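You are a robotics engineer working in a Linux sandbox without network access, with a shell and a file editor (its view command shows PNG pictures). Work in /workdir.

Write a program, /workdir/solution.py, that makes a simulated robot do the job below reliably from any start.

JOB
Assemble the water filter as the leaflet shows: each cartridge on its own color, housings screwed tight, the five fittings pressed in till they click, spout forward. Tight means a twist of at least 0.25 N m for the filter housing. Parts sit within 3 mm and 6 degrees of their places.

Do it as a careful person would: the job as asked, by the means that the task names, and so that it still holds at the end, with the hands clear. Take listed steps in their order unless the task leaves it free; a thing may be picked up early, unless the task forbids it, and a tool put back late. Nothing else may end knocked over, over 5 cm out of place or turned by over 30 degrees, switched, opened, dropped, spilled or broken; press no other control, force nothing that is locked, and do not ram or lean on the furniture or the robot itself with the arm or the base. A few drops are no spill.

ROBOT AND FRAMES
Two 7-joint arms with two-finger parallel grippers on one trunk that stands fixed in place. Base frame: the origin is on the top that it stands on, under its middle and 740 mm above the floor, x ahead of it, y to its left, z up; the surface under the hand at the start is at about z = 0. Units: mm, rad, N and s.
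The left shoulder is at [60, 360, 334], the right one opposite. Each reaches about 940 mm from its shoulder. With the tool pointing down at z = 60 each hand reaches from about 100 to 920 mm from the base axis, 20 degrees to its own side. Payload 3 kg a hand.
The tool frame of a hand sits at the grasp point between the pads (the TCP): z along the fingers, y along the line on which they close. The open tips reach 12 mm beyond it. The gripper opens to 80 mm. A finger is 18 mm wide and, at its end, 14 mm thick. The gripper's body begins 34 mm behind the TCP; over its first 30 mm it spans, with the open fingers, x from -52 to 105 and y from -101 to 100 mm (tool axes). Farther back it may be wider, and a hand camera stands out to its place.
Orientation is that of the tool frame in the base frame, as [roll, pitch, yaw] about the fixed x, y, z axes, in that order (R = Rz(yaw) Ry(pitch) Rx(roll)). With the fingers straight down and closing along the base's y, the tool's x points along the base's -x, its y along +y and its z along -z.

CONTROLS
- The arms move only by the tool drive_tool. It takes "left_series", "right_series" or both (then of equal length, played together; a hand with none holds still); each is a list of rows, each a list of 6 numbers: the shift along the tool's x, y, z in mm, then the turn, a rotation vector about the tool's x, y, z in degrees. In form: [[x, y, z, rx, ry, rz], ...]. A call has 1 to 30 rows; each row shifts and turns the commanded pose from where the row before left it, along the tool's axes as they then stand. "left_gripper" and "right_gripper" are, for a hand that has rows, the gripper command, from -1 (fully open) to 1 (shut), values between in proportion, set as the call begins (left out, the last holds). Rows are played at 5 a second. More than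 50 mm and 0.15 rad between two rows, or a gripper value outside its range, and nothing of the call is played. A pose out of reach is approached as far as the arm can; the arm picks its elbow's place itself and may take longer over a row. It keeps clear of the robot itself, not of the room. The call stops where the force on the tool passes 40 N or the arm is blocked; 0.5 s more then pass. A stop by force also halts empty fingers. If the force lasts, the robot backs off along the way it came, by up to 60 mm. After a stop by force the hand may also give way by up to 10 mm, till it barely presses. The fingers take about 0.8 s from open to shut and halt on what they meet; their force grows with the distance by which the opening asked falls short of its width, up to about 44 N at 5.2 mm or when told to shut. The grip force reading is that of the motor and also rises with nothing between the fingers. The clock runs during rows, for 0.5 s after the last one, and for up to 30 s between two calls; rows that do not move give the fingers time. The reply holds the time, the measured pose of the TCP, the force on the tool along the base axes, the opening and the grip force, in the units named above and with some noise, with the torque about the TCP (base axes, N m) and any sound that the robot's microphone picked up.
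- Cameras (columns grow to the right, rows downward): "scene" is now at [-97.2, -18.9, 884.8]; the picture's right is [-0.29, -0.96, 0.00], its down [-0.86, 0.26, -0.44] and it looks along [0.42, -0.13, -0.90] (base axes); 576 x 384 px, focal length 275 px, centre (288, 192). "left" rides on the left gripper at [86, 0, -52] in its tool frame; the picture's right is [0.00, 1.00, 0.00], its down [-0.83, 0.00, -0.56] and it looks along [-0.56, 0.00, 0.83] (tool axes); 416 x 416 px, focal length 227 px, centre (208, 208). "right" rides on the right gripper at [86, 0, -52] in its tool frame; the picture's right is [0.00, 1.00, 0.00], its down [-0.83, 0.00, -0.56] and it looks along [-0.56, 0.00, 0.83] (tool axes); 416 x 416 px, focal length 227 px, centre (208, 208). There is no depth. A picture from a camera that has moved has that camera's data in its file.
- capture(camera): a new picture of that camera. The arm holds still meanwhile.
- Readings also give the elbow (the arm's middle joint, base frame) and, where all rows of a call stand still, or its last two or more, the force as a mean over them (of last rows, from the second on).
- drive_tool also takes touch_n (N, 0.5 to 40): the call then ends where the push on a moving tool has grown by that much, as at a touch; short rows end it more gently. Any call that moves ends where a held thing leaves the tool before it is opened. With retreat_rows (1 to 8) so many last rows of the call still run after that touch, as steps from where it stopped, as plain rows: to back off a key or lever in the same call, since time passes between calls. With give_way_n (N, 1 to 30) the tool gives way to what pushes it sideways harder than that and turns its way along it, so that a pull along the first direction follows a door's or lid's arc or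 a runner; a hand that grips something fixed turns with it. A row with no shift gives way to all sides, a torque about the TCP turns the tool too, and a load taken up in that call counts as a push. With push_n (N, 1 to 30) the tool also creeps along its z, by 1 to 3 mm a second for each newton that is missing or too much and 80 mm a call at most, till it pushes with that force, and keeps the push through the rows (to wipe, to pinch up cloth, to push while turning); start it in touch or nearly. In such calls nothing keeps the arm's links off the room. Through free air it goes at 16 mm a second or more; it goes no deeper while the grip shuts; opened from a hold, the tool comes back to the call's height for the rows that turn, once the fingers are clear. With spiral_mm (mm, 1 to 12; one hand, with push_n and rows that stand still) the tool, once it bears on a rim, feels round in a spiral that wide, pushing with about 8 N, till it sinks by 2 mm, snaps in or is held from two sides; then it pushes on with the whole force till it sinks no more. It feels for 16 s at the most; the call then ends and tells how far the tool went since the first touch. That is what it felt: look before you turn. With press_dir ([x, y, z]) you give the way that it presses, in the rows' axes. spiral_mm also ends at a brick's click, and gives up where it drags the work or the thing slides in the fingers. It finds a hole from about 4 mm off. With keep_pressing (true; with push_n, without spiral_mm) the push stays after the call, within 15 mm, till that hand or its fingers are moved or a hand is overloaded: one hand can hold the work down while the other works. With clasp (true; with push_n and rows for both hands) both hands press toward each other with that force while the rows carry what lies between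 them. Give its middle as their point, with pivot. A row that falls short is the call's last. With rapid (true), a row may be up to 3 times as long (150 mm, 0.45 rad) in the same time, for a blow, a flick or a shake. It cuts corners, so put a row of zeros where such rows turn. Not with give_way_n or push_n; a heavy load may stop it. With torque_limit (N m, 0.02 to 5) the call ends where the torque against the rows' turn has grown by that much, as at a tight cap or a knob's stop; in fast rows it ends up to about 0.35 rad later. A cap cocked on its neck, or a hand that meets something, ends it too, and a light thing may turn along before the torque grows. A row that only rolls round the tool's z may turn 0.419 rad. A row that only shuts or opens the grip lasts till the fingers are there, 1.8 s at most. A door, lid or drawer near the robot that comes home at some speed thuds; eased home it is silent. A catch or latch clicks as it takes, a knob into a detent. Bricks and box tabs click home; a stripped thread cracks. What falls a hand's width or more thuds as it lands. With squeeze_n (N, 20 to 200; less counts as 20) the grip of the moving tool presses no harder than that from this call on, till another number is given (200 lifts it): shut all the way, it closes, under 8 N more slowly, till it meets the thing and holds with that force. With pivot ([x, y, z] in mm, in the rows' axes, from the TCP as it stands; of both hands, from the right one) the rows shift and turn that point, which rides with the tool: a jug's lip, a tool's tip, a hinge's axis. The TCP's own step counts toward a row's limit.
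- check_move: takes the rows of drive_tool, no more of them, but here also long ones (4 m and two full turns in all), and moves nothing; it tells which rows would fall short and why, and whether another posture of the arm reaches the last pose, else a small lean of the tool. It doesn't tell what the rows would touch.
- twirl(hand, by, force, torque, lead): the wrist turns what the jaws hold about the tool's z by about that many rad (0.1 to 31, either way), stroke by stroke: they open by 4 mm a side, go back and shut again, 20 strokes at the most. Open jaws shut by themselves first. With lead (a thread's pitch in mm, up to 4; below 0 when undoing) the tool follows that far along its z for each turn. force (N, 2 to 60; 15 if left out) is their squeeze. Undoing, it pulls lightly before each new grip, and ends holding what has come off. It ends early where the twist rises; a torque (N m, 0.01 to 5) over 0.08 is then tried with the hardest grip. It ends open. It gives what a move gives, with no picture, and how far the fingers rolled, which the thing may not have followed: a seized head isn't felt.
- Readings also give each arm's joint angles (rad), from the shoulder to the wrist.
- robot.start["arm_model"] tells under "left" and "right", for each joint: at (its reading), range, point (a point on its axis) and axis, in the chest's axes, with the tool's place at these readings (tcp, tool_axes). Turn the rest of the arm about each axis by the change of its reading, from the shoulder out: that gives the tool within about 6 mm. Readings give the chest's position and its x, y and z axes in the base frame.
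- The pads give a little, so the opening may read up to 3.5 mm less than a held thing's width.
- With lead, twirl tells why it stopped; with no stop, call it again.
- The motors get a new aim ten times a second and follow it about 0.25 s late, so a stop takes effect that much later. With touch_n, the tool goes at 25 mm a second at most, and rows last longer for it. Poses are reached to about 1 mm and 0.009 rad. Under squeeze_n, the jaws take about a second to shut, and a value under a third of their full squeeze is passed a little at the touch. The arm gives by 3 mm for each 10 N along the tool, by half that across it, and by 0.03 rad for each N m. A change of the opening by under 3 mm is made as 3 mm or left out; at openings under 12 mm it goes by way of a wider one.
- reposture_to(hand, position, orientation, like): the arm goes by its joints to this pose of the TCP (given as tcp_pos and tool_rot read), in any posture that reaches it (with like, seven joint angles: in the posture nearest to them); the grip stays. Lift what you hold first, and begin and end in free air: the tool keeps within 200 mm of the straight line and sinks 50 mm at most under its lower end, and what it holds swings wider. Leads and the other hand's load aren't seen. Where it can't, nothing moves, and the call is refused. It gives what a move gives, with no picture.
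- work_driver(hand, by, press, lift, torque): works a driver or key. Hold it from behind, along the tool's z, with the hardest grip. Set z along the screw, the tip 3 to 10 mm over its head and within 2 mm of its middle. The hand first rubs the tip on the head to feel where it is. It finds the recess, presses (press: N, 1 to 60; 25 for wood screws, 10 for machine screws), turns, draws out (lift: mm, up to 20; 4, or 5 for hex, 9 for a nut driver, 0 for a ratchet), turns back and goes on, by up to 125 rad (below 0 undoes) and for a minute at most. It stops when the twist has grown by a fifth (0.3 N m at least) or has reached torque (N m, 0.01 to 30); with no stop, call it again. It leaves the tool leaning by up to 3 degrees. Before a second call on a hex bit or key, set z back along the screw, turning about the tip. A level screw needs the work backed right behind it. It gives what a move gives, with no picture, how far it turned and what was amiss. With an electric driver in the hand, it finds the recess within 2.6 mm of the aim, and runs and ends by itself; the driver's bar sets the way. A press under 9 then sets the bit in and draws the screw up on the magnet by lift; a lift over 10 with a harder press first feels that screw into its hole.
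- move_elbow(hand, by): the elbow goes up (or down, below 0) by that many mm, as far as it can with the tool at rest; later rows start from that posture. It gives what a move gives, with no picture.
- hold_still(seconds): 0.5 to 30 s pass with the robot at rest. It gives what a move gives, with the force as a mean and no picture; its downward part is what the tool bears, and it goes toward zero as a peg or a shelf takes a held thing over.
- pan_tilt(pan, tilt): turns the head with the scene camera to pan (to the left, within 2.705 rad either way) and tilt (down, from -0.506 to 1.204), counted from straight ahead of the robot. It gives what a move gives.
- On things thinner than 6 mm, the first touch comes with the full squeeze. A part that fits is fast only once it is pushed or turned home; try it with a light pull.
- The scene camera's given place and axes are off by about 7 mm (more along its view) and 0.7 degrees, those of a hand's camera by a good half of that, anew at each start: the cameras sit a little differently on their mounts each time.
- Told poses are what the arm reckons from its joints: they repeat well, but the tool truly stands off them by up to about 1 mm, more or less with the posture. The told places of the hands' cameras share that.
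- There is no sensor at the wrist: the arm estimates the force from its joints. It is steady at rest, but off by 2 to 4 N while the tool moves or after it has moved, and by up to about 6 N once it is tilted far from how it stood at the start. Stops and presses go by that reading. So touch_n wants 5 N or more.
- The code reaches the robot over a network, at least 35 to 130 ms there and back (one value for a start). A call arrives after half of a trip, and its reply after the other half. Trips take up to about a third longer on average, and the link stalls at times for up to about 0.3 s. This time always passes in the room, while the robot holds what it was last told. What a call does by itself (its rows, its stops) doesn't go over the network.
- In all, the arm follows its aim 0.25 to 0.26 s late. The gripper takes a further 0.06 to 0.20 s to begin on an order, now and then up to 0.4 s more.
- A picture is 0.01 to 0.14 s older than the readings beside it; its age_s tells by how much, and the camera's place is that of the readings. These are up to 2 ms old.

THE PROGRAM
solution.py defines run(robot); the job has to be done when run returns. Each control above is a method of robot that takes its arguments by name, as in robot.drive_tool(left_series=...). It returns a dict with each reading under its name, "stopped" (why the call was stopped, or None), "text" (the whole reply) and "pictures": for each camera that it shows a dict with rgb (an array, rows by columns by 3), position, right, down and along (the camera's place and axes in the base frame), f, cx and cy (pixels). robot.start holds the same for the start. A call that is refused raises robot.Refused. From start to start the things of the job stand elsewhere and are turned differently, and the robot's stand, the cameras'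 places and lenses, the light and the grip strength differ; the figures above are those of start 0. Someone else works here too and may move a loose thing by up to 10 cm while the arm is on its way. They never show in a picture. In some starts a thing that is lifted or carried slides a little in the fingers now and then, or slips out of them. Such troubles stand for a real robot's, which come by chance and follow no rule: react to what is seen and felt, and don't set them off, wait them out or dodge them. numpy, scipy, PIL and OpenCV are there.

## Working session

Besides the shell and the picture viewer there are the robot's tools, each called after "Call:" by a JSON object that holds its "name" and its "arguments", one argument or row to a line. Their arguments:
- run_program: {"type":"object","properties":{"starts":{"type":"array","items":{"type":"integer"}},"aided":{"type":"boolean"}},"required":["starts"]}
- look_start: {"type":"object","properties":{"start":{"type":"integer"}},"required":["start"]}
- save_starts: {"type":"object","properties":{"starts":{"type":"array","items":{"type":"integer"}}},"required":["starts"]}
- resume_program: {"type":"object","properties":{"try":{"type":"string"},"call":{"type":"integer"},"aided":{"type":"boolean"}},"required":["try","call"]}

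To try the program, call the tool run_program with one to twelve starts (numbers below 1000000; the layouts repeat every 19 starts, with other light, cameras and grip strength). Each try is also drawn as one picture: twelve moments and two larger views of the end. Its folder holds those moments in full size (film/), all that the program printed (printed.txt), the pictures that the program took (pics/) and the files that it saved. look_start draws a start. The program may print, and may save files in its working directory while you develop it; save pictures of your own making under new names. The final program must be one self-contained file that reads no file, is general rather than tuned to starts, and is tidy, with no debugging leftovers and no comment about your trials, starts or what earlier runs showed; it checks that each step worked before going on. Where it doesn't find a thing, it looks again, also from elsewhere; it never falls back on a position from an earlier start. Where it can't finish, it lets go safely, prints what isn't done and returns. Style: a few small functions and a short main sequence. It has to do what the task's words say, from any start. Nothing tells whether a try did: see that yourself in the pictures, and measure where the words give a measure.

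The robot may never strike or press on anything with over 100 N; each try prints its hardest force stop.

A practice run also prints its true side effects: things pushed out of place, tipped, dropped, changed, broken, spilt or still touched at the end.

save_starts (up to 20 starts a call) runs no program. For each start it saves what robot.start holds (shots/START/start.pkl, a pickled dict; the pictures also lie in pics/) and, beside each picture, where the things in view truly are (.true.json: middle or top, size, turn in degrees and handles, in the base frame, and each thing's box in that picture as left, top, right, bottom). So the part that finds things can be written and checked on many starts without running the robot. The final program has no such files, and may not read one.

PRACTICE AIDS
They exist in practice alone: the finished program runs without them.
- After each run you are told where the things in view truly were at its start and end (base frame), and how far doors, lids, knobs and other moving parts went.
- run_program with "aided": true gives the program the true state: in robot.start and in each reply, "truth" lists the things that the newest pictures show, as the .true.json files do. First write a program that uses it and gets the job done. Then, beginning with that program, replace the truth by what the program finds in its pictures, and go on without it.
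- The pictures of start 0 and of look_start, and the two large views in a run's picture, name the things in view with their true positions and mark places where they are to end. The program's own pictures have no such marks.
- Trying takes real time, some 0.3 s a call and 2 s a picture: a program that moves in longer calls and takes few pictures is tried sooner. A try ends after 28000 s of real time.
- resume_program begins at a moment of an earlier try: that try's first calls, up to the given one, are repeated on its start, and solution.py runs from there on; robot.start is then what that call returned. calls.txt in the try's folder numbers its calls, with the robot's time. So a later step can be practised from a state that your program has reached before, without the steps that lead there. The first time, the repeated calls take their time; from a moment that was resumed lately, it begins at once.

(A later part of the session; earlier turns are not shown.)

```bash
cd /workdir && cat src/d_vision.py
```

```text
# ---------------------------------------------------------------- seeing

PAINTS = ["none", "blue", "glass", "green", "red", "brass", "black", "gloss", "white", "gray", "wood", "paper", "chrome"]
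WOOD_TINT = np.array([0.21, 0.30])
Outline = namedtuple("Outline", "points normals inside outside weight")


def balanced(rgb, casts):
    """A picture's log colours without its colour cast and exposure, judged by what is grey or wooden in it.

    casts holds the camera's earlier casts and gets this one; the first guess comes from the palm at the picture's lower end.
    """
    level = np.log(cv2.GaussianBlur(np.float32(rgb), (0, 0), 0.6) + 8)
    tint = level[..., :2] - level[..., 1:]
    cast = np.median(casts, 0) if casts else np.median(tint[-28:], (0, 1)) - 0.05
    for _ in range(3):
        off = tint - cast - WOOD_TINT * ((tint - cast).sum(-1, keepdims=True) > 0.25)
        table = (norm(off) < 0.15) & (level[..., 1] > 4)
        cast += np.median(off[table], 0) if table.any() else 0
    casts.append(cast)
    return level - np.float32([cast[0], 0, -cast[1]]) - (np.median(level[table, 1]) if table.any() else 5)


def paint_maps(level):
    """From a picture's log colours: the picture, its edges, and how well each pixel suits each paint."""
    red, yellow, light = level[..., 0] - level[..., 1], level[..., 1] - level[..., 2], level.max(-1)
    warm, colour, around = red + yellow, np.ptp(level, axis=-1), np.minimum(cv2.blur(light, (75, 75)), 0)
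    image = np.exp(level)
    slope = norm(cv2.morphologyEx(image, cv2.MORPH_GRADIENT, np.ones((3, 3)))) / norm(image)
    maps = dict(
        none=np.ones_like(red), chrome=ramp(cv2.medianBlur(slope, 5), 0.08, 0.3),
        blue=ramp(warm, -0.35, -0.7), glass=ramp(warm, 0.25, 0.0) * ramp(warm, -1.2, -0.8),
        green=ramp(red, -0.1, -0.3) * ramp(yellow, 0.05, 0.25), red=ramp(red, 0.45, 0.7),
        brass=ramp(yellow, 0.45, 0.7) * ramp(red, 0.7, 0.55), black=ramp(light, -0.4, -0.8) * ramp(colour, 0.6, 0.35),
        white=ramp(light - around, -0.4, 0.2) * ramp(colour, 0.42, 0.28), gray=ramp(colour, 0.32, 0.2) * ramp(light, -1.2, -0.8),
        wood=ramp(warm, 0.25, 0.4) * ramp(red, 0.55, 0.45), paper=ramp(light, -0.3, 0.15) * ramp(colour, 0.45, 0.33))
    maps["gloss"] = np.maximum(maps["black"], 0.5 * ramp(colour, 0.7, 0.5))
    return image, ramp(slope, 0.06, 0.2), np.array([maps[paint] for paint in PAINTS], np.float16)


class View:
    """One picture from a hand's camera."""

    def __init__(self, picture, arm):
        self.arm, self.tool, self.opening = arm, arm.pose, arm.read("opening")
        self.told = shift(*picture["position"])
        self.told[:3, :3] = Rotation.from_matrix(np.c_[picture["right"], picture["down"], picture["along"]]).as_matrix()
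        self.f, self.centre = picture["f"], np.array([picture["cx"], picture["cy"]]) - 0.5
        self.image, self.edges, self.maps = paint_maps(balanced(picture["rgb"], arm.casts))
        self.size = np.array(self.image.shape[1::-1])
        self.mask_hand()

    @property
    def camera(self):
        return self.told @ small_motion(self.arm.camera_error)

    def project(self, points):
        """The pixels of points that are given in the camera's frame."""
        return points[..., :2] / np.maximum(points[..., 2:], 1) * self.f + self.centre

    def cover(self, pieces, pose, margin, hollow=()):
        """The pixels that pieces cover, with a margin; of pieces with a paint in hollow, only the border."""
        mask, to_camera = np.zeros(self.size[::-1], np.uint8), inv(self.camera) @ pose
        for piece in pieces:
            points = apply(to_camera, corners(piece))
            if points[:, 2].min() > 5:
                border = cv2.convexHull(np.int32(self.project(points)))
                cv2.polylines(mask, [border], True, 1, 2 * margin + 1)
                if piece.paint not in hollow:
                    cv2.fillConvexPoly(mask, border, 1)
        return mask > 0

    def mask_hand(self):
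        self.clear = ~self.cover(finger_pieces(self.opening), self.tool, 3 if self.arm.camera_error.any() else 12)
        self.clear[:2] = self.clear[-36:] = self.clear[:, :2] = self.clear[:, -2:] = False

    def index(self, pixels):
        """Row and column of the nearest pixels."""
        pixels = np.clip(pixels + 0.5, 0, self.size - 1).astype(np.intp)
        return pixels[..., 1], pixels[..., 0]


def paints_hit(pieces, eyes, rays):
    """How far each ray gets, and the paint that it meets."""
    hits = np.array([ray_hit(p, eyes, rays) for p in pieces])
    paints = np.array([PAINTS.index(p.paint or "none") for p in pieces])[hits.argmin(0)]
    return hits.min(0), np.where(np.isinf(hits.min(0)), 0, paints)


def outline(model, poses, view, others=()):
    """Where the picture should show a change of paint if the model stood at each of the poses.

    The points are in the model's frame; the normals are in the picture and lead from inside to outside.
    Things in others (for a single pose only) may hide some of the points.
    """
    to_camera = inv(view.camera) @ poses
    eyes = inv(to_camera)[:, None, :3, 3]
    samples = [np.broadcast_to(model.edges, (len(poses),) + model.edges.shape)]
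    for piece in (p for p in model.pieces if p.round):
        eye = apply(inv(piece.frame), eyes[:, 0])
        angles = np.arctan2(eye[:, 1:2], eye[:, :1]) + np.arccos(np.minimum(piece.half[0] / norm(eye[:, None, :2]), 1)) * (1, -1)
        for z in spread(2 * piece.half[2] / model.spacing):
            flank = apply(piece.frame, np.stack([np.cos(angles), np.sin(angles), np.full_like(angles, z)], -1) * piece.half)
            samples.append(np.stack([flank, np.broadcast_to(piece.frame[:3, 2], flank.shape)], -2))
    points, tangents = np.moveaxis(np.concatenate(samples, 1), -2, 0)
    rays = points - eyes
    across = np.cross(rays, tangents)
    across /= norm(across)[..., None] + 1e-9
    gap = across * 1.3 * norm(rays)[..., None] / view.f
    reach, paints = paints_hit(model.pieces, eyes, np.array([rays, rays - gap, rays + gap]))
    valid = (paints[1] != paints[2]) & (reach[0] > 1 - 1.0 / norm(rays))
    flip = reach[2] < reach[1]
    inside, outside = np.where(flip, paints[2], paints[1]), np.where(flip, paints[1], paints[2])
    across[flip] *= -1
    share = 1 / np.maximum(valid.sum(1, keepdims=True), 12)
    for thing in others:
        T = inv(thing.pose) @ poses[0]
        far, paint = paints_hit(thing.model.pieces, apply(T, eyes), (rays + across * norm(gap)[..., None]) @ T[:3, :3].T)
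        valid &= (far > 0.99) & (paint != inside)
    normals = (across @ np.swapaxes(to_camera[:, :3, :3], 1, 2))[..., :2]
    normals /= norm(normals)[..., None] + 1e-9
    order = np.argsort(~valid, 1, kind="stable")[:, :max(valid.sum(1).max(), 1)]
    pick = np.arange(len(poses))[:, None], order
    return Outline(*(part[pick] for part in (points, normals, inside, outside, valid * share)))


def evidence(view, line, inner, outer):
    """From 0 to 1: how well pairs of pixels show the change of paint that an outline expects."""
    a, b = view.image[inner], view.image[outer]
    contrast = ((a - b) ** 2).sum(-1) / ((a + b) ** 2).sum(-1)
    behind = np.where(line.outside > 0, 0.5 + 0.5 * view.maps[(line.outside,) + outer], 1)
    within, beyond = view.maps[(line.inside,) + inner], view.maps[(line.inside,) + outer]
    return within * behind * (1 - 0.5 * beyond) * contrast / (contrast + 0.004)


def match(model, poses, views, offsets=np.zeros((1, 3)), margin=0.0, others=(), partly=False):
    """For each offset and pose: how well the pictures show the model there, from 0 to 1.

    What is hidden or out of the picture counts against it, unless partly is set.
    """
    total, seen = np.zeros((2, len(offsets), len(poses)))
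    for view in views:
        line = outline(model, poses, view, others)
        if margin:
            thin = line.weight.shape[1] // 50 + 1
            line = Outline(*(part[:, ::thin] for part in line[:-1]), line.weight[:, ::thin] * thin)
        local, shifts = apply(inv(view.camera) @ poses, line.points), offsets @ view.camera[:3, :3]
        for some in (slice(i, i + 20) for i in range(0, len(offsets), 20)):
            points = np.float32(local + shifts[some, None, None])
            pixels, gap = view.project(points), line.normals * np.maximum(1.5, margin * view.f / np.maximum(points[..., 2:], 50))
            inner, outer = view.index(pixels - gap), view.index(pixels + gap)
            weight = line.weight * (view.clear[inner] & view.clear[outer])
            total[some] += (weight * evidence(view, line, inner, outer)).sum(-1)
            seen[some] += weight.sum(-1)
    return total / (seen + 0.02) if partly else 2 * total / (seen + len(views) + 0.2)


def trace(model, pose, view, reach, others):
    """Look across the outline, up to reach mm, for the real edges: model points, normals, pixels and weights."""
    line = Outline(*(part[0, :, None] for part in outline(model, pose[None], view, others)))
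    points = apply(inv(view.camera) @ pose, line.points)
    reach = np.clip(reach * view.f / np.median(points[..., 2]), 2, 25)
    steps = np.arange(-int(2 * reach) - 3, int(2 * reach) + 4) / 2
    pixels = view.project(points) + steps[:, None] * line.normals
    inner, outer = view.index(pixels - 1.5 * line.normals), view.index(pixels + 1.5 * line.normals)
    colours = cv2.remap(view.image, np.float32(pixels), None, cv2.INTER_LINEAR, borderMode=cv2.BORDER_REPLICATE)
    slope = norm(np.gradient(colours, axis=1)) ** 2
    sharpness = np.sqrt(slope) / norm(colours)
    quality = evidence(view, line, inner, outer) * sharpness / (sharpness + 0.06) * np.exp(-0.5 * (steps / reach) ** 2)
    best = quality[:, 3:-3].argmax(1)[:, None] + 3
    rows, window = np.arange(len(best))[:, None], best + np.arange(-3, 4)
    peak = slope[rows, window] ** 2 + 1e-12
    found = (peak[..., None] * pixels[rows, window]).sum(1) / peak.sum(1, keepdims=True)
    weight = (quality * (line.weight > 0) * (view.clear[inner] & view.clear[outer]))[rows, best][:, 0]
    good = weight > 0.06
    return line.points[good, 0], line.normals[good, 0], found[good], np.sqrt(weight[good])


FREE = np.array([30, 30, 30, 0.6, 0.6, 0.6])
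FLAT = np.array([30, 30, 0, 0, 0, 0.6])
CAMERA_PLAY = np.array([5, 5, 5, 0.01, 0.01, 0.01])


def fit(model, pose, views, reaches, play=FREE, pivot=None, others=(), arms=()):
    """The pose that puts the model's outline on the pictures' edges.

    play says how far the model may shift and turn along the axes of pivot (by default the base frame's,
    through its middle). The cameras of the given arms are calibrated along with it.
    """
    pivot = shift(*apply(pose, model.middle[None])[0]) if pivot is None else pivot
    play = np.array(play)
    scale = np.concatenate([play] + [CAMERA_PLAY] * len(arms))
    x = np.concatenate([np.zeros(6)] + [arm.camera_error / CAMERA_PLAY for arm in arms])

    def take(x):
        for arm, error in zip(arms, (x * scale)[6:].reshape(-1, 6)):
            arm.camera_error = error
        return pivot @ small_motion(x[:6] * play) @ inv(pivot) @ pose

    def misses(x):
        moved = take(x)
        return np.concatenate([((view.project(apply(inv(view.camera) @ moved, points)) - found) * normals).sum(1) * weight
                               for view, (points, normals, found, weight) in zip(views, traces)] + [x / 2])

    for reach in reaches:
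        traces = [trace(model, take(x), view, reach, others) for view in views]
        for _ in range(3):
            now = misses(x)
            J = np.array([misses(x + step) - now if s else 0 * now for step, s in zip(np.eye(len(x)) * 1e-4, scale)]).T / 1e-4
            w = 1 / (1 + (now / (0.25 + 0.2 * reach)) ** 2)
            x = x - np.linalg.solve(J.T * w @ J + 1e-6 * np.eye(len(x)), J.T * w @ now)
    return take(x)


def showing(views, point):
    """The views that have the point in the picture."""
    pixels = [view.project(apply(inv(view.camera), point[None]))[0] for view in views]
    return [view for view, pixel in zip(views, pixels) if (pixel > 0).all() and (pixel < view.size - (0, 36)).all()]


def floor_under(spots, things):
    """The height of the table, board or base at each spot (x, y)."""
    above, heights = np.c_[spots, np.full(len(spots), 60.0)], [np.zeros(len(spots))]
    for thing in things:
        if thing.model in (BASE, RIB_BOARD, PEG_BOARD):
            local = apply(inv(thing.pose), above)
            heights += [60 - ray_hit(p, local, -thing.pose[2, :3]) for p in thing.model.hull if not p.round]
    return np.max(heights, 0)


def neighbours(model, pose, things, within=60):
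    middle = apply(pose, model.middle[None])[0]
    return [t for t in things if t.model.distance(t.pose, np.r_[middle, model.radius][None], within + 1)[0] < within]


def overlap(model, pose, things):
    """How deep the model would reach into the table or into other things."""
    points = move_balls(pose, np.c_[model.edges[:, 0], np.zeros(len(model.edges))])
    return -min([points[:, 2].min()] + [t.model.distance(t.pose, points, 1).min() for t in things])


def colour_votes(model, points, views, things):
    """How many edges in the model's key paint the pictures show round each point, besides those of known things."""
    total, seen = np.zeros((2, len(points)))
    for view in views:
        camera, key = view.camera, view.maps[PAINTS.index(model.key)] * view.edges * view.clear
        for thing in things:
            key[view.cover(thing.model.pieces, thing.pose, 3, ["gray"] * (thing.model is not BASE or model.key != "white"))] = 0
        size = int(1.3 * model.radius * view.f / np.clip(norm(points - camera[:3, 3]).min() + 30, 100, 600)) | 1
        key = cv2.blur(key, (size, size)) - (model.radius < 100) * cv2.blur(key, (2 * size + 1,) * 2)
        pixel = view.index(view.project(apply(inv(camera), points)))
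        total += np.sqrt(key[pixel].clip(0)) * view.clear[pixel]
        seen += view.clear[pixel]
    return total / (seen + 0.5)


def settle(model, pose, things):
    """The pose raised or lowered until the model just touches what is under it."""
    points = apply(pose, model.points)
    floor = np.min([floor_under(points[:, :2] + aside, things) for aside in ((2, 2), (2, -2), (-2, 2), (-2, -2))], 0)
    return shift(z=(floor - points[:, 2]).max()) @ pose


def at_rest(model, pose, things):
    """The nearest pose in which the model can lie on a level floor."""
    up, middle = pose[2, :3], apply(pose, model.middle[None])
    ups = np.array([(0, np.sin(a), np.cos(a)) for a in model.leans])
    if model.round:
        ups = ups @ turn("z", np.arctan2(-up[0], up[1]))[:3, :3].T
    level = np.eye(4)
    level[:3, :3] = Rotation.align_vectors([(0, 0, 1)], [pose[:3, :3] @ ups[(ups @ up).argmax()]])[0].as_matrix() @ pose[:3, :3]
    return model.set_down(level, np.r_[middle[0, :2], floor_under(middle[:, :2], things)])


def polish(model, pose, views, things, reach):
    """Fit the model from a rough pose on. Returns how well it matches, and the pose.

    The model is taken to lie level unless it matches better askew, and there is something to lean on.
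    """
    views, near = showing(views, apply(pose, model.middle[None])[0]), neighbours(model, pose, things)
    if model.radius > 100:
        pose = fit(model, pose, views, (reach, reach / 2, reach / 4, 2), FLAT, others=near)
        middle = np.c_[apply(pose, model.middle[None]), 0]
        crowded = any(t.model.radius > 100 and t.model.distance(t.pose, middle)[0] < 30 for t in near)
        return match(model, pose[None], views, others=near)[0, 0] * (not crowded), pose
    free = fit(model, pose, views, (reach, reach / 2, 1.5, 1), FREE, others=near)
    level = fit(model, at_rest(model, free, near), views, (3, 2, 1), FLAT, others=near)
    for _ in range(2):
        free = fit(model, settle(model, free, near), views, (1.5,), FREE * (1, 1, 0, 1, 1, 1), others=near)
    uneven = np.ptp(floor_under(apply(free, model.points)[:, :2], near)) > 3
    propped = uneven or overlap(model, shift(z=6) @ at_rest(model, free, near), near) > -3

    def rated(pose, doubt):
        sunk = max(overlap(model, pose, near) - 2, 0)
        return match(model, pose[None], views, others=near)[0, 0] - doubt - 0.03 * sunk, pose

    return higher(rated(level, 0), rated(free, 0.03 if propped else 0.15))


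def higher(*results):
    return max(results, key=lambda result: result[0])


def spots_round(model, centre, extent):
    step = max(model.radius / 11, 2.5)
    return np.mgrid[-extent[0]:extent[0]:step, -extent[1]:extent[1]:step].reshape(2, -1).T + centre[:2], step


def search_near(model, views, things, centre, best=(0, None)):
    """Try all the ways in which the model can lie about a spot. Returns the best match and its pose."""
    reach = 0.7 * model.radius + 8
    spots, step = spots_round(model, centre, (reach, reach))
    spots = spots[norm(spots - centre[:2]) < reach]
    spots = np.c_[spots, floor_under(spots, things) * (model.radius < 100)]
    origin = np.median(spots, 0)
    poses = model.set_down(model.rests, origin)
    scores = match(model, poses, showing(views, origin + (0, 0, 10)), spots - origin, 0.7 * step)
    tried = []
    for i, j in zip(*np.unravel_index(np.argsort(-scores, None)[:400], scores.shape)):
        if len(tried) == 4 or scores[i, j] < max(0.6 * best[0], 0.72 * scores.max(), 0.15):
            break
        pose = shift(*spots[i] - origin) @ poses[j]
        points = apply(pose, model.points[::4] * ((0, 0, 1) if model.round else 1))
        if all(norm(points - other).max() > 0.35 * model.radius for other in tried) and overlap(model, pose, things) < 14:
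            tried.append(points)
            best = higher(best, polish(model, pose, views, things, 2 * step))
    return best


def search_at(model, views, things, places):
    """Try the model upright at each of a few places, in any heading."""
    poses = np.array([place @ turn("z", a) for place in places for a in circle(1 if model.round else 36)])
    rough = poses[match(model, poses, views, margin=2.5)[0].argmax()]
    near, sway = neighbours(model, rough, things), 0.02 * (model is SPOUT)
    poses = [fit(model, rough @ turn("z", a * DEG), views, (4, 2, 1), (3, 3, 1.5, sway, sway, 0.3), shift(*rough[:3, 3]), near)
             for a in ([0] if model.round else (0, -5, 5, -11, 11))]
    return higher(*((match(model, pose[None], views, others=near)[0, 0], pose) for pose in poses))


def search(model, views, things, centre, extent, best=(0, None)):
    """Look for a model anywhere in an area, first where most of its key paint shows."""
    spots = spots_round(model, centre, extent)[0]
    spots = spots[spots[:, 0] < FAR_END]
    height = min(np.ptp(apply(rest, model.points)[:, 2]) for rest in model.rests) / 2 + 7
    points = np.c_[spots, np.full(len(spots), height)]
    votes = colour_votes(model, points, views, things)
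    points, votes = points[votes > 0.02], votes[votes > 0.02]
    for thing in (t for t in things if t.model.radius < 100):
        votes[thing.model.distance(thing.pose, np.c_[points, 0 * votes], 1) < 0] = 0
    for count in range(12):
        if not votes.any() or best[0] > 0.6 - (0.04 if model.radius < 100 else 0.02) * count:
            break
        peak = points[votes.argmax()]
        votes[norm(points - peak) < 0.7 * model.radius + 8] = 0
        best = search_near(model, views, things, peak, best)
    return best
```

```bash
cd /workdir && cat src/b_models.py src/c_kin.py; cat x_debug.py; cat ed.py build.py
```

```text
# ---------------------------------------------------------------- the things
# A part's z is up when it is assembled, and its origin is the middle of its lower end.

FAR_END = 720       # of the part of the table that the arms can work on
BASE_TOP, PORT_TOP, NECK_TOP, PEG_TOP, STEM = 39.2, 52.2, 53.8, 63.0, 11.3
NECKS = {"white": (30, 86), "black": (30, 0), "green": (30, -86)}
PORTS = {"blue": (-44, 108), "brass": (-44, 52), "red": (-44, -4), "black": (-44, -56), "white": (-44, -108)}
SQUARE = np.arange(-45, 46, 7.5) * DEG


def base_model():
    skin = (BASE_TOP, BASE_TOP + 0.2)
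    hull = [box((-67.5, 67.5), (-129.5, 129.5), (0, BASE_TOP), "gray")]
    hull += [rod(46.8, (BASE_TOP, NECK_TOP), paint, shift(*at), bore=42) for paint, at in NECKS.items()]
    hull += [rod(12, (BASE_TOP, PEG_TOP), paint, shift(*at)) for paint, at in NECKS.items()]
    hull += [rod(20, (BASE_TOP, PORT_TOP), paint, shift(*at), bore=11) for paint, at in PORTS.items()]
    floors = [rod(size, skin, paint, shift(*at)) for size, places in ((42, NECKS), (11, PORTS)) for paint, at in places.items()]
    labels = [box((-42.2, -35.4), (-16, 16), skin, paint, shift(*at)) for paint, at in NECKS.items()]
    return Model(hull + floors + labels, hull, "green", headings=SQUARE)


def spout_model():
    arch = [rod(8.6, (-5.5, 5.5), "chrome", shift(-26, 0, 90.5) @ turn("y", -a) @ shift(26))
            for a in np.arange(11.25, 180, 22.5) * DEG]
    pipe = [rod(9.6, (0, STEM), "white"), rod(19.4, (STEM, 38.5), "white"), rod(8.6, (38.5, 90.5), "chrome"),
            rod(8.6, (77, 90.5), "chrome", shift(-52))]
    return Model(pipe + arch, key="white", leans=(0, 90, 270), headings=circle(30))


def cartridge_model(paint):
    return Model([rod(37.3, (0.3, 77.7), paint, bore=13), rod(13, (3, 75), "black")], [rod(37.5, (0, 78))], paint, (0, 90))


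SLAB = box((-165, 165), (-140, 140), (0, 10), "gray")
BASE = base_model()
RIB_BOARD = Model([SLAB] + [box((-141.5, -68.5), (y - 7, y + 7), (10, 18), "wood") for y in (-90, 0, 90)],
                  key="gray", headings=SQUARE)
BAR_TOP, PEG_HOLES = 25.5, [(-35.2, -84), (-35.2, 76), (-115, -84), (-115, -4), (-115, 76)]
BARS = [box((x - 14, x + 14), (-110, 111), (10, BAR_TOP), "wood") for x in (-35.2, -115)]
PEG_BOARD = Model([SLAB] + BARS + [rod(10.6, (BAR_TOP, BAR_TOP + 0.2), "black", shift(*at)) for at in PEG_HOLES], [SLAB] + BARS,
                  "gray", headings=SQUARE)
LEAFLET_FACE = box((0, 2), (-210.5, 210.5), (0, 297), "paper", shift(-96, 0, 6) @ turn("y", 30 * DEG))
LEAFLET = Model([LEAFLET_FACE], [LEAFLET_FACE, box((-97, 97), (-212, 212), (0, 10)), box((20, 97), (-212, 212), (0, 200))],
                "paper", headings=SQUARE)
RING = Model([rod(58.8, (0.8, 4.2), "red", bore=48.8)], [rod(58.8, (0, 5), bore=48.8)], "red",
             askew=turn("x", np.radians((25, 55, 85))))
HOUSING = Model([rod(56.5, (0.3, 14), "blue", bore=50.4), rod(55.3, (14, 82), "glass", bore=50.4), rod(56.5, (82, 87), "blue"),
                 rod(35, (87, 104.6), "blue")], [rod(57, (0, 88)), rod(35.5, (88, 105))], "blue", (0, 90, 180))
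SIDEWAYS = shift(z=30.5) @ turn("y", np.pi / 2)
ELBOW = Model([rod(10, (0, STEM), "white"), rod(18, (STEM, 37.5), "blue"), rod(12.5, (37.5, 39.8), "blue"),
               rod(16.2, (0, 22.4), "blue", SIDEWAYS), rod(12.6, (22.4, 25.2), "white", SIDEWAYS)],
              key="blue", leans=(0, 90, 180, 270), headings=circle(30),
              askew=[turn("x", np.pi / 2) @ turn("z", roll * DEG) for roll in (45, 90, 135)])
GAUGE = Model([rod(9.5, (0, STEM), "brass"), rod(14.2, (STEM, 19.8), "brass"), rod(37.7, (19.8, 34.2), "brass"),
               rod(34.7, (34.2, 34.5), "white")], key="brass", leans=(0, 55, 90, 180))
STOPPER = Model([rod(9.6, (0, STEM), "red"), rod(18, (STEM, 26.8), "red"), rod(21.7, (26.8, 31.7), "red")],
                key="red", leans=(0, 82, 180))
KNOB = Model([rod(9.5, (0, STEM), "gloss"), rod(17.5, (STEM, 15.6), "gloss"), rod(29.2, (15.6, 31.2), "gloss")], key="black",
             leans=(0, 90, 180))
SPOUT = spout_model()
FITTINGS = (ELBOW, GAUGE, STOPPER, KNOB, SPOUT)
CARTRIDGES = {paint: cartridge_model(paint) for paint in NECKS}
UNSEEN = Model([box((150, 760), (-700, 700), (0, 140)), box((480, 760), (-450, 450), (0, 262))])
POLE = Model([rod(120, (0, 110)), box((0, 88), (-60, 60), (0, 110)), rod(56, (0, 1000)), box((-180, 60), (-90, 90), (800, 1000))])
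PEDESTAL = Model([rod(170, (0, 270)), box((-160, 0), (-95, 95), (0, 130))])     # with the margin that the robot keeps


# ---------------------------------------------------------------- the arms and hands
# Figures are those of the right arm, stretched straight up, from its shoulder; the left is its mirror image.

JOINT_AXES = "zyzyzyz"
JOINT_POINTS = np.array([(0, 0, 0), (0, 0, 0), (0, 0, 316), (82.5, 0, 316), (0, 0, 700), (0, 0, 700), (-88, 0, 807)])
TOOL_AT_ZERO = shift(-88, 0, 907)
JOINT_LOW = np.array([-2.862, -1.727, -2.862, 0.105, -2.862, -0.575, -3.647])
JOINT_HIGH = np.array([2.862, 1.727, 2.862, 3.036, 2.862, 3.124, 2.076])
JOINT_WEIGHT = np.array([1.2, 1.2, 1.0, 1.0, 0.7, 0.7, 0.5])
PARKED = np.array([0.45, -0.4, -1.3, 1.6, 0.0, 1.6, -0.4])
LINK_BALLS = {
    1: [(0, 55, 0, 62), (0, -55, 0, 62), (0, 0, 100, 62), (0, 0, 170, 60)],
    2: [(0, 0, 235, 60), (45, 25, 285, 60), (82, 55, 316, 56)],
    3: [(82, -55, 316, 56), (45, -25, 350, 60), (0, 0, 410, 60)],
    4: [(0, 0, 470, 58), (0, 35, 520, 52), (0, 70, 570, 42), (0, 85, 620, 38), (0, 65, 665, 50), (0, 65, 700, 58)],
    5: [(0, 0, 700, 52), (-45, 0, 700, 52), (-88, 0, 680, 50), (-88, 0, 725, 48)],
    6: [(-88, 0, 760, 48), (-88, 0, 785, 47), (-88, -65, 775, 30)],
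}
LINK_BALLS = {link: np.array(balls, float) for link, balls in LINK_BALLS.items()}
PALM_BALLS = np.vstack([
    ball_grid((-13, 13), np.linspace(-94, 94, 17), [-41], 8), ball_grid((-14, 14), np.linspace(-85, 85, 9), [-62], 18),
    ball_grid([0], np.linspace(-72, 72, 7), [-88], 32), ball_grid((-46, -36), (-14, 0, 14), (-46, -61, -76), 9),
    [(90, 0, -61, 20), (92, 9, -55, 10), (92, -9, -55, 10), (65, 0, -69, 13), (45, 0, -76, 13)]]) + (0, 0, 0, 2)
CAMERA_MOUNT = shift(86, 0, -52) @ turn("y", -34.2 * DEG) @ turn("z", np.pi / 2)
DOWN = turn("y", np.pi)


def finger_pieces(opening):
    """The two fingers, each as its tip, its slanted middle and its root."""
    y = opening / 2
    return [box((-9.5, 9.5), (y + a, y + b), z, frame=turn("z", side)) for side in (0, np.pi)
            for a, b, z in ((0, 14, (-9, 12)), (6, 22, (-22, -9)), (10, 27, (-40, -22)))]


def hand_balls(opening):
    """Balls and points that outline the hand at this opening, in the tool's frame."""
    y = opening / 2
    finger = np.vstack([ball_grid((-9, 0, 9), (y, y + 7, y + 14), (12, 5, -2, -9), 0),
                        ball_grid((-4, 4), [y + 14], [-17], 8), ball_grid((-3, 3), [y + 18], [-28], 9)])
    return np.vstack([finger, finger * (1, -1, 1, 1), PALM_BALLS])


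def body_balls(model):
    """Balls that fill a model, for when it is carried."""
    balls = []
    for piece in model.hull:
        r, h = max(piece.half[:2]), piece.half[2]
        along = np.linspace(-1, 1, int(2 * h / r) + 2) * max(h - 0.6 * r, 0)
        balls.append(move_balls(piece.frame, ball_grid([0], [0], along, 1.15 * r)))
    return np.vstack(balls)


class Kinematics:
    """Forward and inverse kinematics of one arm, for many postures at once."""

    def __init__(self, side):
        self.mirror = np.diag([1.0, -1.0 if side == "left" else 1.0, 1.0, 1.0])
        self.shoulder = self.mirror @ shift(60, -360, 334)

    def links(self, q):
        frames, T = [], self.shoulder
        for j, (axis, point) in enumerate(zip(JOINT_AXES, JOINT_POINTS)):
            step = turn(axis, q[..., j])
            step[..., :3, 3] = point - step[..., :3, :3] @ point
            T = T @ step
            frames.append(T)
        return frames

    def tool(self, q):
        return self.links(q)[-1] @ TOOL_AT_ZERO @ self.mirror

    def balls(self, q, hand):
        """Balls round the links and round the hand (given in the tool's frame), in the base frame."""
        frames = self.links(q)
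        arm = np.concatenate([move_balls(frames[link], balls) for link, balls in LINK_BALLS.items()], -2)
        return arm, move_balls(frames[-1] @ TOOL_AT_ZERO @ self.mirror, hand)

    def postures(self, pose, spare=0.14):
        """Postures that reach a tool pose and stay off the joints' limits, swept over the last joint."""
        T = inv(self.shoulder) @ pose @ self.mirror
        q7 = np.tile(np.arange(JOINT_LOW[6] + spare, JOINT_HIGH[6] - spare, 0.04), 2)
        R6 = T[:3, :3] @ turn("z", -q7)[:, :3, :3]
        v = -np.einsum("nji,nj->ni", R6, T[:3, 3] + R6 @ (88, 0, -207))
        upper, fore = np.hypot(82.5, 316), np.hypot(82.5, 384)
        with np.errstate(invalid="ignore"):
            q4 = np.arccos(((v ** 2).sum(1) - upper ** 2 - fore ** 2) / (2 * upper * fore))
            q4 += np.arctan2(82.5, 316) + np.arctan2(82.5, 384)
            u = turn("y", -q4)[:, :3, :3] @ (-82.5, 0, -316) + (82.5, 0, -384)
            branch = np.repeat([1, -1], len(q7) // 2)
            q6 = branch * np.arccos(u[:, 2] / np.hypot(v[:, 0], v[:, 2])) - np.arctan2(v[:, 0], v[:, 2])
        w = np.einsum("nij,nj->ni", turn("y", q6)[:, :3, :3], v)
        q5 = np.arctan2(0, u[:, 0]) - np.arctan2(w[:, 1], w[:, 0])
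        R3 = R6 @ (turn("y", -q6) @ turn("z", -q5) @ turn("y", -q4))[:, :3, :3]
        q1, q2, q3 = np.arctan2(R3[:, 1, 2], R3[:, 0, 2]), lean(R3), np.arctan2(R3[:, 2, 1], -R3[:, 2, 0])
        q = np.c_[q1, q2, q3, q4, q5, q6, q7]
        q = np.vstack([q, q * (1, -1, 1, 1, 1, 1, 1) + (np.pi, 0, np.pi, 0, 0, 0, 0)])
        centre = (JOINT_LOW + JOINT_HIGH) / 2
        q = (q - centre + np.pi) % (2 * np.pi) - np.pi + centre
        return q[(joint_room(q) > spare) & (np.abs(q[:, 2]) < 2.1)]

    def follow(self, q, poses):
        """The postures that the arm takes from q on along a row of tool poses, as far as it can reach them."""
        way, nudges = [], np.vstack([np.zeros(7), np.eye(7) * 1e-4])
        for pose in poses:
            for _ in range(5):
                T = inv(self.tool(q + nudges)) @ pose
                error = np.c_[T[:, :3, 3], 300 * Rotation.from_matrix(T[:, :3, :3]).as_rotvec()]
                if norm(error[0]) < 0.3:
                    break
                J = (error[0] - error[1:]).T / 1e-4
                q = q + J.T @ np.linalg.solve(J @ J.T + 25 * np.eye(6), error[0])
            if norm(error[0]) > 1 or joint_room(q) < 0.06:
                break
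            way.append(q)
        return np.array(way).reshape(-1, 7)


def joint_room(q):
    return np.minimum(q - JOINT_LOW, JOINT_HIGH - q).min(-1)


def effort(a, b):
    return norm((a - b) * JOINT_WEIGHT)


def strain(q):
    """How awkward a posture is: near a joint's limit, twisted, or stretched out."""
    return 6 * np.maximum(0, 0.4 - joint_room(q)) + 0.4 * q[..., 2] ** 2 + 4 * np.maximum(0, 0.95 - q[..., 3])




# ================================================================ development harness
import sys, time, pickle, traceback
np.set_printoptions(precision=1, suppress=True, linewidth=200)
class Spy:
    def __init__(s, robot): s.r=robot; s.start=robot.start; s.Refused=robot.Refused; s.n=0; s.truth=robot.start.get('truth') or []; s.t=0; s.last=robot.start; s.log=[]
    def __getattr__(s, name):
        def f(**k):
            s.n+=1; h=k.get('hand') or ('left' if 'left_series' in k else 'right')
            if name=='reposture_to':
                c=CELL[0]; a=c.arms[h=='right']
                e=dict(n=s.n,side=h,q=a.q,other=a.other.q,goal=np.array(k['like']),op=float(a.read('opening')),hand=a.outline(),held=a.held and a.held.name,things=[(t.name,t.pose) for t in c.things if t is not a.held],got=None); s.log.append(e)
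            try: r=getattr(s.r,name)(**k)
            except s.Refused as x: print('  #%d %s REFUSED %s'%(s.n,name,str(x)[:100])); s.n-=1; raise
            if name=='reposture_to': e['got']=np.array(r[h+'_joint angles']); e['dt']=r['time']-s.t
            if r.get('truth'): s.truth=r['truth']
            if name=='capture': s.pic=r['pictures'][k['camera']]; return r
            s.t=r.get('time',s.t); s.last=r
            extra=' '.join(l for l in r['text'].split('\n') if l and not l.startswith(('left','right','time','chest','head','stops so')))
            for a,b in (('; the commanded pose now lies on the row\'s line, as far along as the tool got',''),('; the commanded pose is now the measured one',''),('the force on the tool changed by as much as was asked','touch'),(' (right hand)',''),(' (left hand)',''),('it sank and bears again, or is held from two sides','sank/held'),('tool went since the first touch','went')): extra=extra.replace(a,b)
            if extra or 'push_n' in k or VERBOSE[0] and name!='reposture_to': print('  #%d t%.0f %s%s'%(s.n,s.t,name[:5],k.get('push_n','')),h[0],np.array(r[h+'_tcp_pos']),'F',np.array(r[h+'_ft_force']).round(),'op',r[h+'_opening'],extra[:200])
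            return r
        return f
VERBOSE=[0]; SPY=[]; CELL=[]
_ci=Cell.__init__
def _cell(s,r): _ci(s,r); CELL.append(s)
Cell.__init__=_cell
def true_of(thing, pose=None):
    pose=thing.pose if pose is None else pose
    c=[t for t in SPY[0].truth if t['name']==thing.name or thing.name in t['name']]
    if pose is None: return ''
    m=apply(pose,thing.model.middle[None])[0]; s='at %s lean %.0f'%(m.round(),lean(pose)/DEG)+('' if thing.model.round else ' hd %.0f'%(heading(pose)/DEG))
    if not c: return s
    t=min(c,key=lambda t:norm(m-t['centre']))
    return s+' err %s tilt %s'%(m-t['centre'],t['tilt'])+('' if thing.model.round else ' yaw %.0f'%(t['yaw']+90))
_View=View.__init__
def _init(s,picture,arm): _View(s,picture,arm); s.rgb=picture['rgb']; s.n=SPY[0].n; s.pic=picture
View.__init__=_init
def snap(view,items,tag):
    k=2; im=cv2.resize(view.rgb[...,::-1],None,fx=k,fy=k,interpolation=cv2.INTER_CUBIC)
    for m,T in items:
        if T is None: continue
        l=outline(m,T[None],view); uv=view.project(apply(inv(view.camera)@T,l.points[0]))[l.weight[0]>0]
        for p in (uv+.5)*k-.5: cv2.circle(im,tuple(int(x) for x in np.clip(p,-9999,9999)*8),8,(255,0,255),-1,cv2.LINE_AA,3)
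    im=np.ascontiguousarray(im[::-1,::-1]); cv2.putText(im,tag,(5,60),0,.9,(0,255,255),2); cv2.imwrite(f'v{view.n:04d}.jpg',im,[1,80])
def state(cell,thing): return [(t.name,t.pose,(getattr(t,'done',0),getattr(t,'fast',0)),t is thing) for t in cell.all]
def dump(name,cell,thing,views,**k):
    pickle.dump(dict(name=thing.name,pose=thing.pose,things=state(cell,thing),truth=SPY[0].truth,qs=[a.q for a in cell.arms],
        views=[(v.pic,v.arm.side,v.tool,v.opening) for v in views],ce=[a.camera_error for a in cell.arms],casts=[[np.median(a.casts,0)] if a.casts else [] for a in cell.arms],**k),open(f'{name}{SPY[0].n:04d}.pkl','wb'))
_best=best_place
def best_place(cell,thing,views,extent=None):
    t=time.process_time(); s,P=_best(cell,thing,views,extent)
    print(' #%d %s %s %.2f'%(SPY[0].n,'see' if len(views)<6 else 'survey',thing.name,s),true_of(thing,P) if P is not None and len(views)!=6 else '' if P is None else '%s lean %.0f'%(apply(P,thing.model.middle[None])[0].round(),lean(P)/DEG),extent if extent and len(views)<6 else '')
    if len(views)<6 or thing is cell.base:
        dump('b',cell,thing,views,extent=extent,result=P)
        for v in views: snap(v,[(thing.model,P)],thing.name)
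    return s,P
_refit=refit; ITEMS={}
def refit(cell,thing,views,play,*a,**k):
    view=views[0]; s,P=_refit(cell,thing,views,play,*a,**k); d=difference(thing.pose,P); held=view.arm.held is thing
    print(' #%d %s %s %.2f>%.2f by %s %.1fdeg;'%(SPY[0].n,'held' if held else 'refit',thing.name,*s,(apply(P,thing.model.middle[None])[0]-thing.middle()),norm(d[3:])/DEG),true_of(thing,P))
    if len(views)>1: return s,P
    ITEMS.setdefault(view.n,[]).append((thing.model,P)); snap(view,ITEMS[view.n],thing.name); dump('h' if held else 'r',cell,thing,[view],result=P)
    return s,P
_move=move
def move(cell,o,a,b,stop):
    G=a.grip.frame
    print('#%d t%.0f MOVE %s: %s tilt %.0f w%.0f/%.0f cost %.1f,%.1f,%.1f rise %.0f,%.0f -> %s %s lean %.0f'%(SPY[0].n,SPY[0].t,o.name,a.arm.side,np.arccos(-G[2,2])/DEG*np.sign(G[2,0]+1e-6),
        a.grip.width,a.grip.play,a.grip.cost,a.cost,b.cost,a.rise,b.rise,stop.fixture and stop.fixture.name,stop.pose[:3,3].round(),lean(stop.pose)/DEG))
    return _move(cell,o,a,b,stop)
_next=next_move
def next_move(cell,part):
    dump('p',cell,part,[],tried=part.tried); t=time.process_time()
    try: return _next(cell,part)
    finally:
        if time.process_time()-t>15: print('  slow plan %.0f'%(time.process_time()-t))
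_ref=refasten
def refasten(cell,part): print('#%d t%.0f REFASTEN %s fast %s'%(SPY[0].n,SPY[0].t,part.name,part.fast)); return _ref(cell,part)
_press=settle_ring
def settle_ring(cell,part): print('#%d t%.0f PRESS'%(SPY[0].n,SPY[0].t)); _press(cell,part)
_lower=lower
def lower(arm,goal,*a):
    r=_lower(arm,goal,*a)
    if arm.held: print('  #%d lowered %.1f'%(SPY[0].n,r),(arm.pose[:2,3]-goal[:2,3]))
    return r
_route=Arm.route
def route(s,goal):
    try: return _route(s,goal)
    except Setback: pickle.dump(dict(side=s.side,q=s.q,other=s.other.q,goal=goal,hand=s.outline(),things=[(t.name,t.pose) for t in s.cell.things if t is not s.held]),open('noway%04d.pkl'%SPY[0].n,'wb')); raise
Arm.route=route
def _sbi(s,*a):
    Exception.__init__(s,*a)
    if 'no way of gripping it was' not in a[0] and not isinstance(s,Refusal): print('  #%d SETBACK'%SPY[0].n,a[0][:120])
Setback.__init__=_sbi
_run=run
def run(robot):
    real=sys.stdout; sys.stdout=open('out.txt','w',buffering=1); SPY.append(Spy(robot)); t=time.time()
    try: _run(SPY[0])
    except Exception: traceback.print_exc(file=sys.stdout); print('CRASH',file=real)
    pickle.dump(SPY[0].log,open('moves.pkl','wb'))
    print('END t%.0f real %.0f cpu %.0f'%(SPY[0].t,time.time()-t,time.process_time())); sys.stdout=real
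    L=open('out.txt').read().split('\n'); print(L[-2],'setbacks',sum('SETBACK' in l for l in L),L[-3])
def sub(f,a,b,n=1):
    f=f if '/' in f or f.startswith(('x_','t')) else [p for p in __import__('glob').glob(f'src/{f}_*.py')][0]
    s=open(f).read(); assert s.count(a)>=1,(f,a); open(f,'w').write(s.replace(a,b) if n==0 else s.replace(a,b,n))
def func(f,name,new):
    "replace a top-level function (or a method when name starts with spaces)"
    import re,glob
    f=glob.glob(f'src/{f}_*.py')[0]; s=open(f).read(); ind=name[:len(name)-len(name.lstrip())]; name=name.strip()
    m=re.search(rf'^{ind}def {name}\(.*?\n(?=\n+{ind}\S|\n+\S|\n*\Z)',s,re.S|re.M); assert m,name
    open(f,'w').write(s[:m.start()]+new.strip('\n')+'\n'+s[m.end():])
import sys,glob
parts=sorted(glob.glob('src/[a-i]_*.py'))
src=''.join(open(p).read() for p in parts)
open('lib.py','w').write(src)
if len(sys.argv)>1: open('solution.py','w').write(src+''.join(open(p).read() for p in sys.argv[1:] if p!='-'))
```

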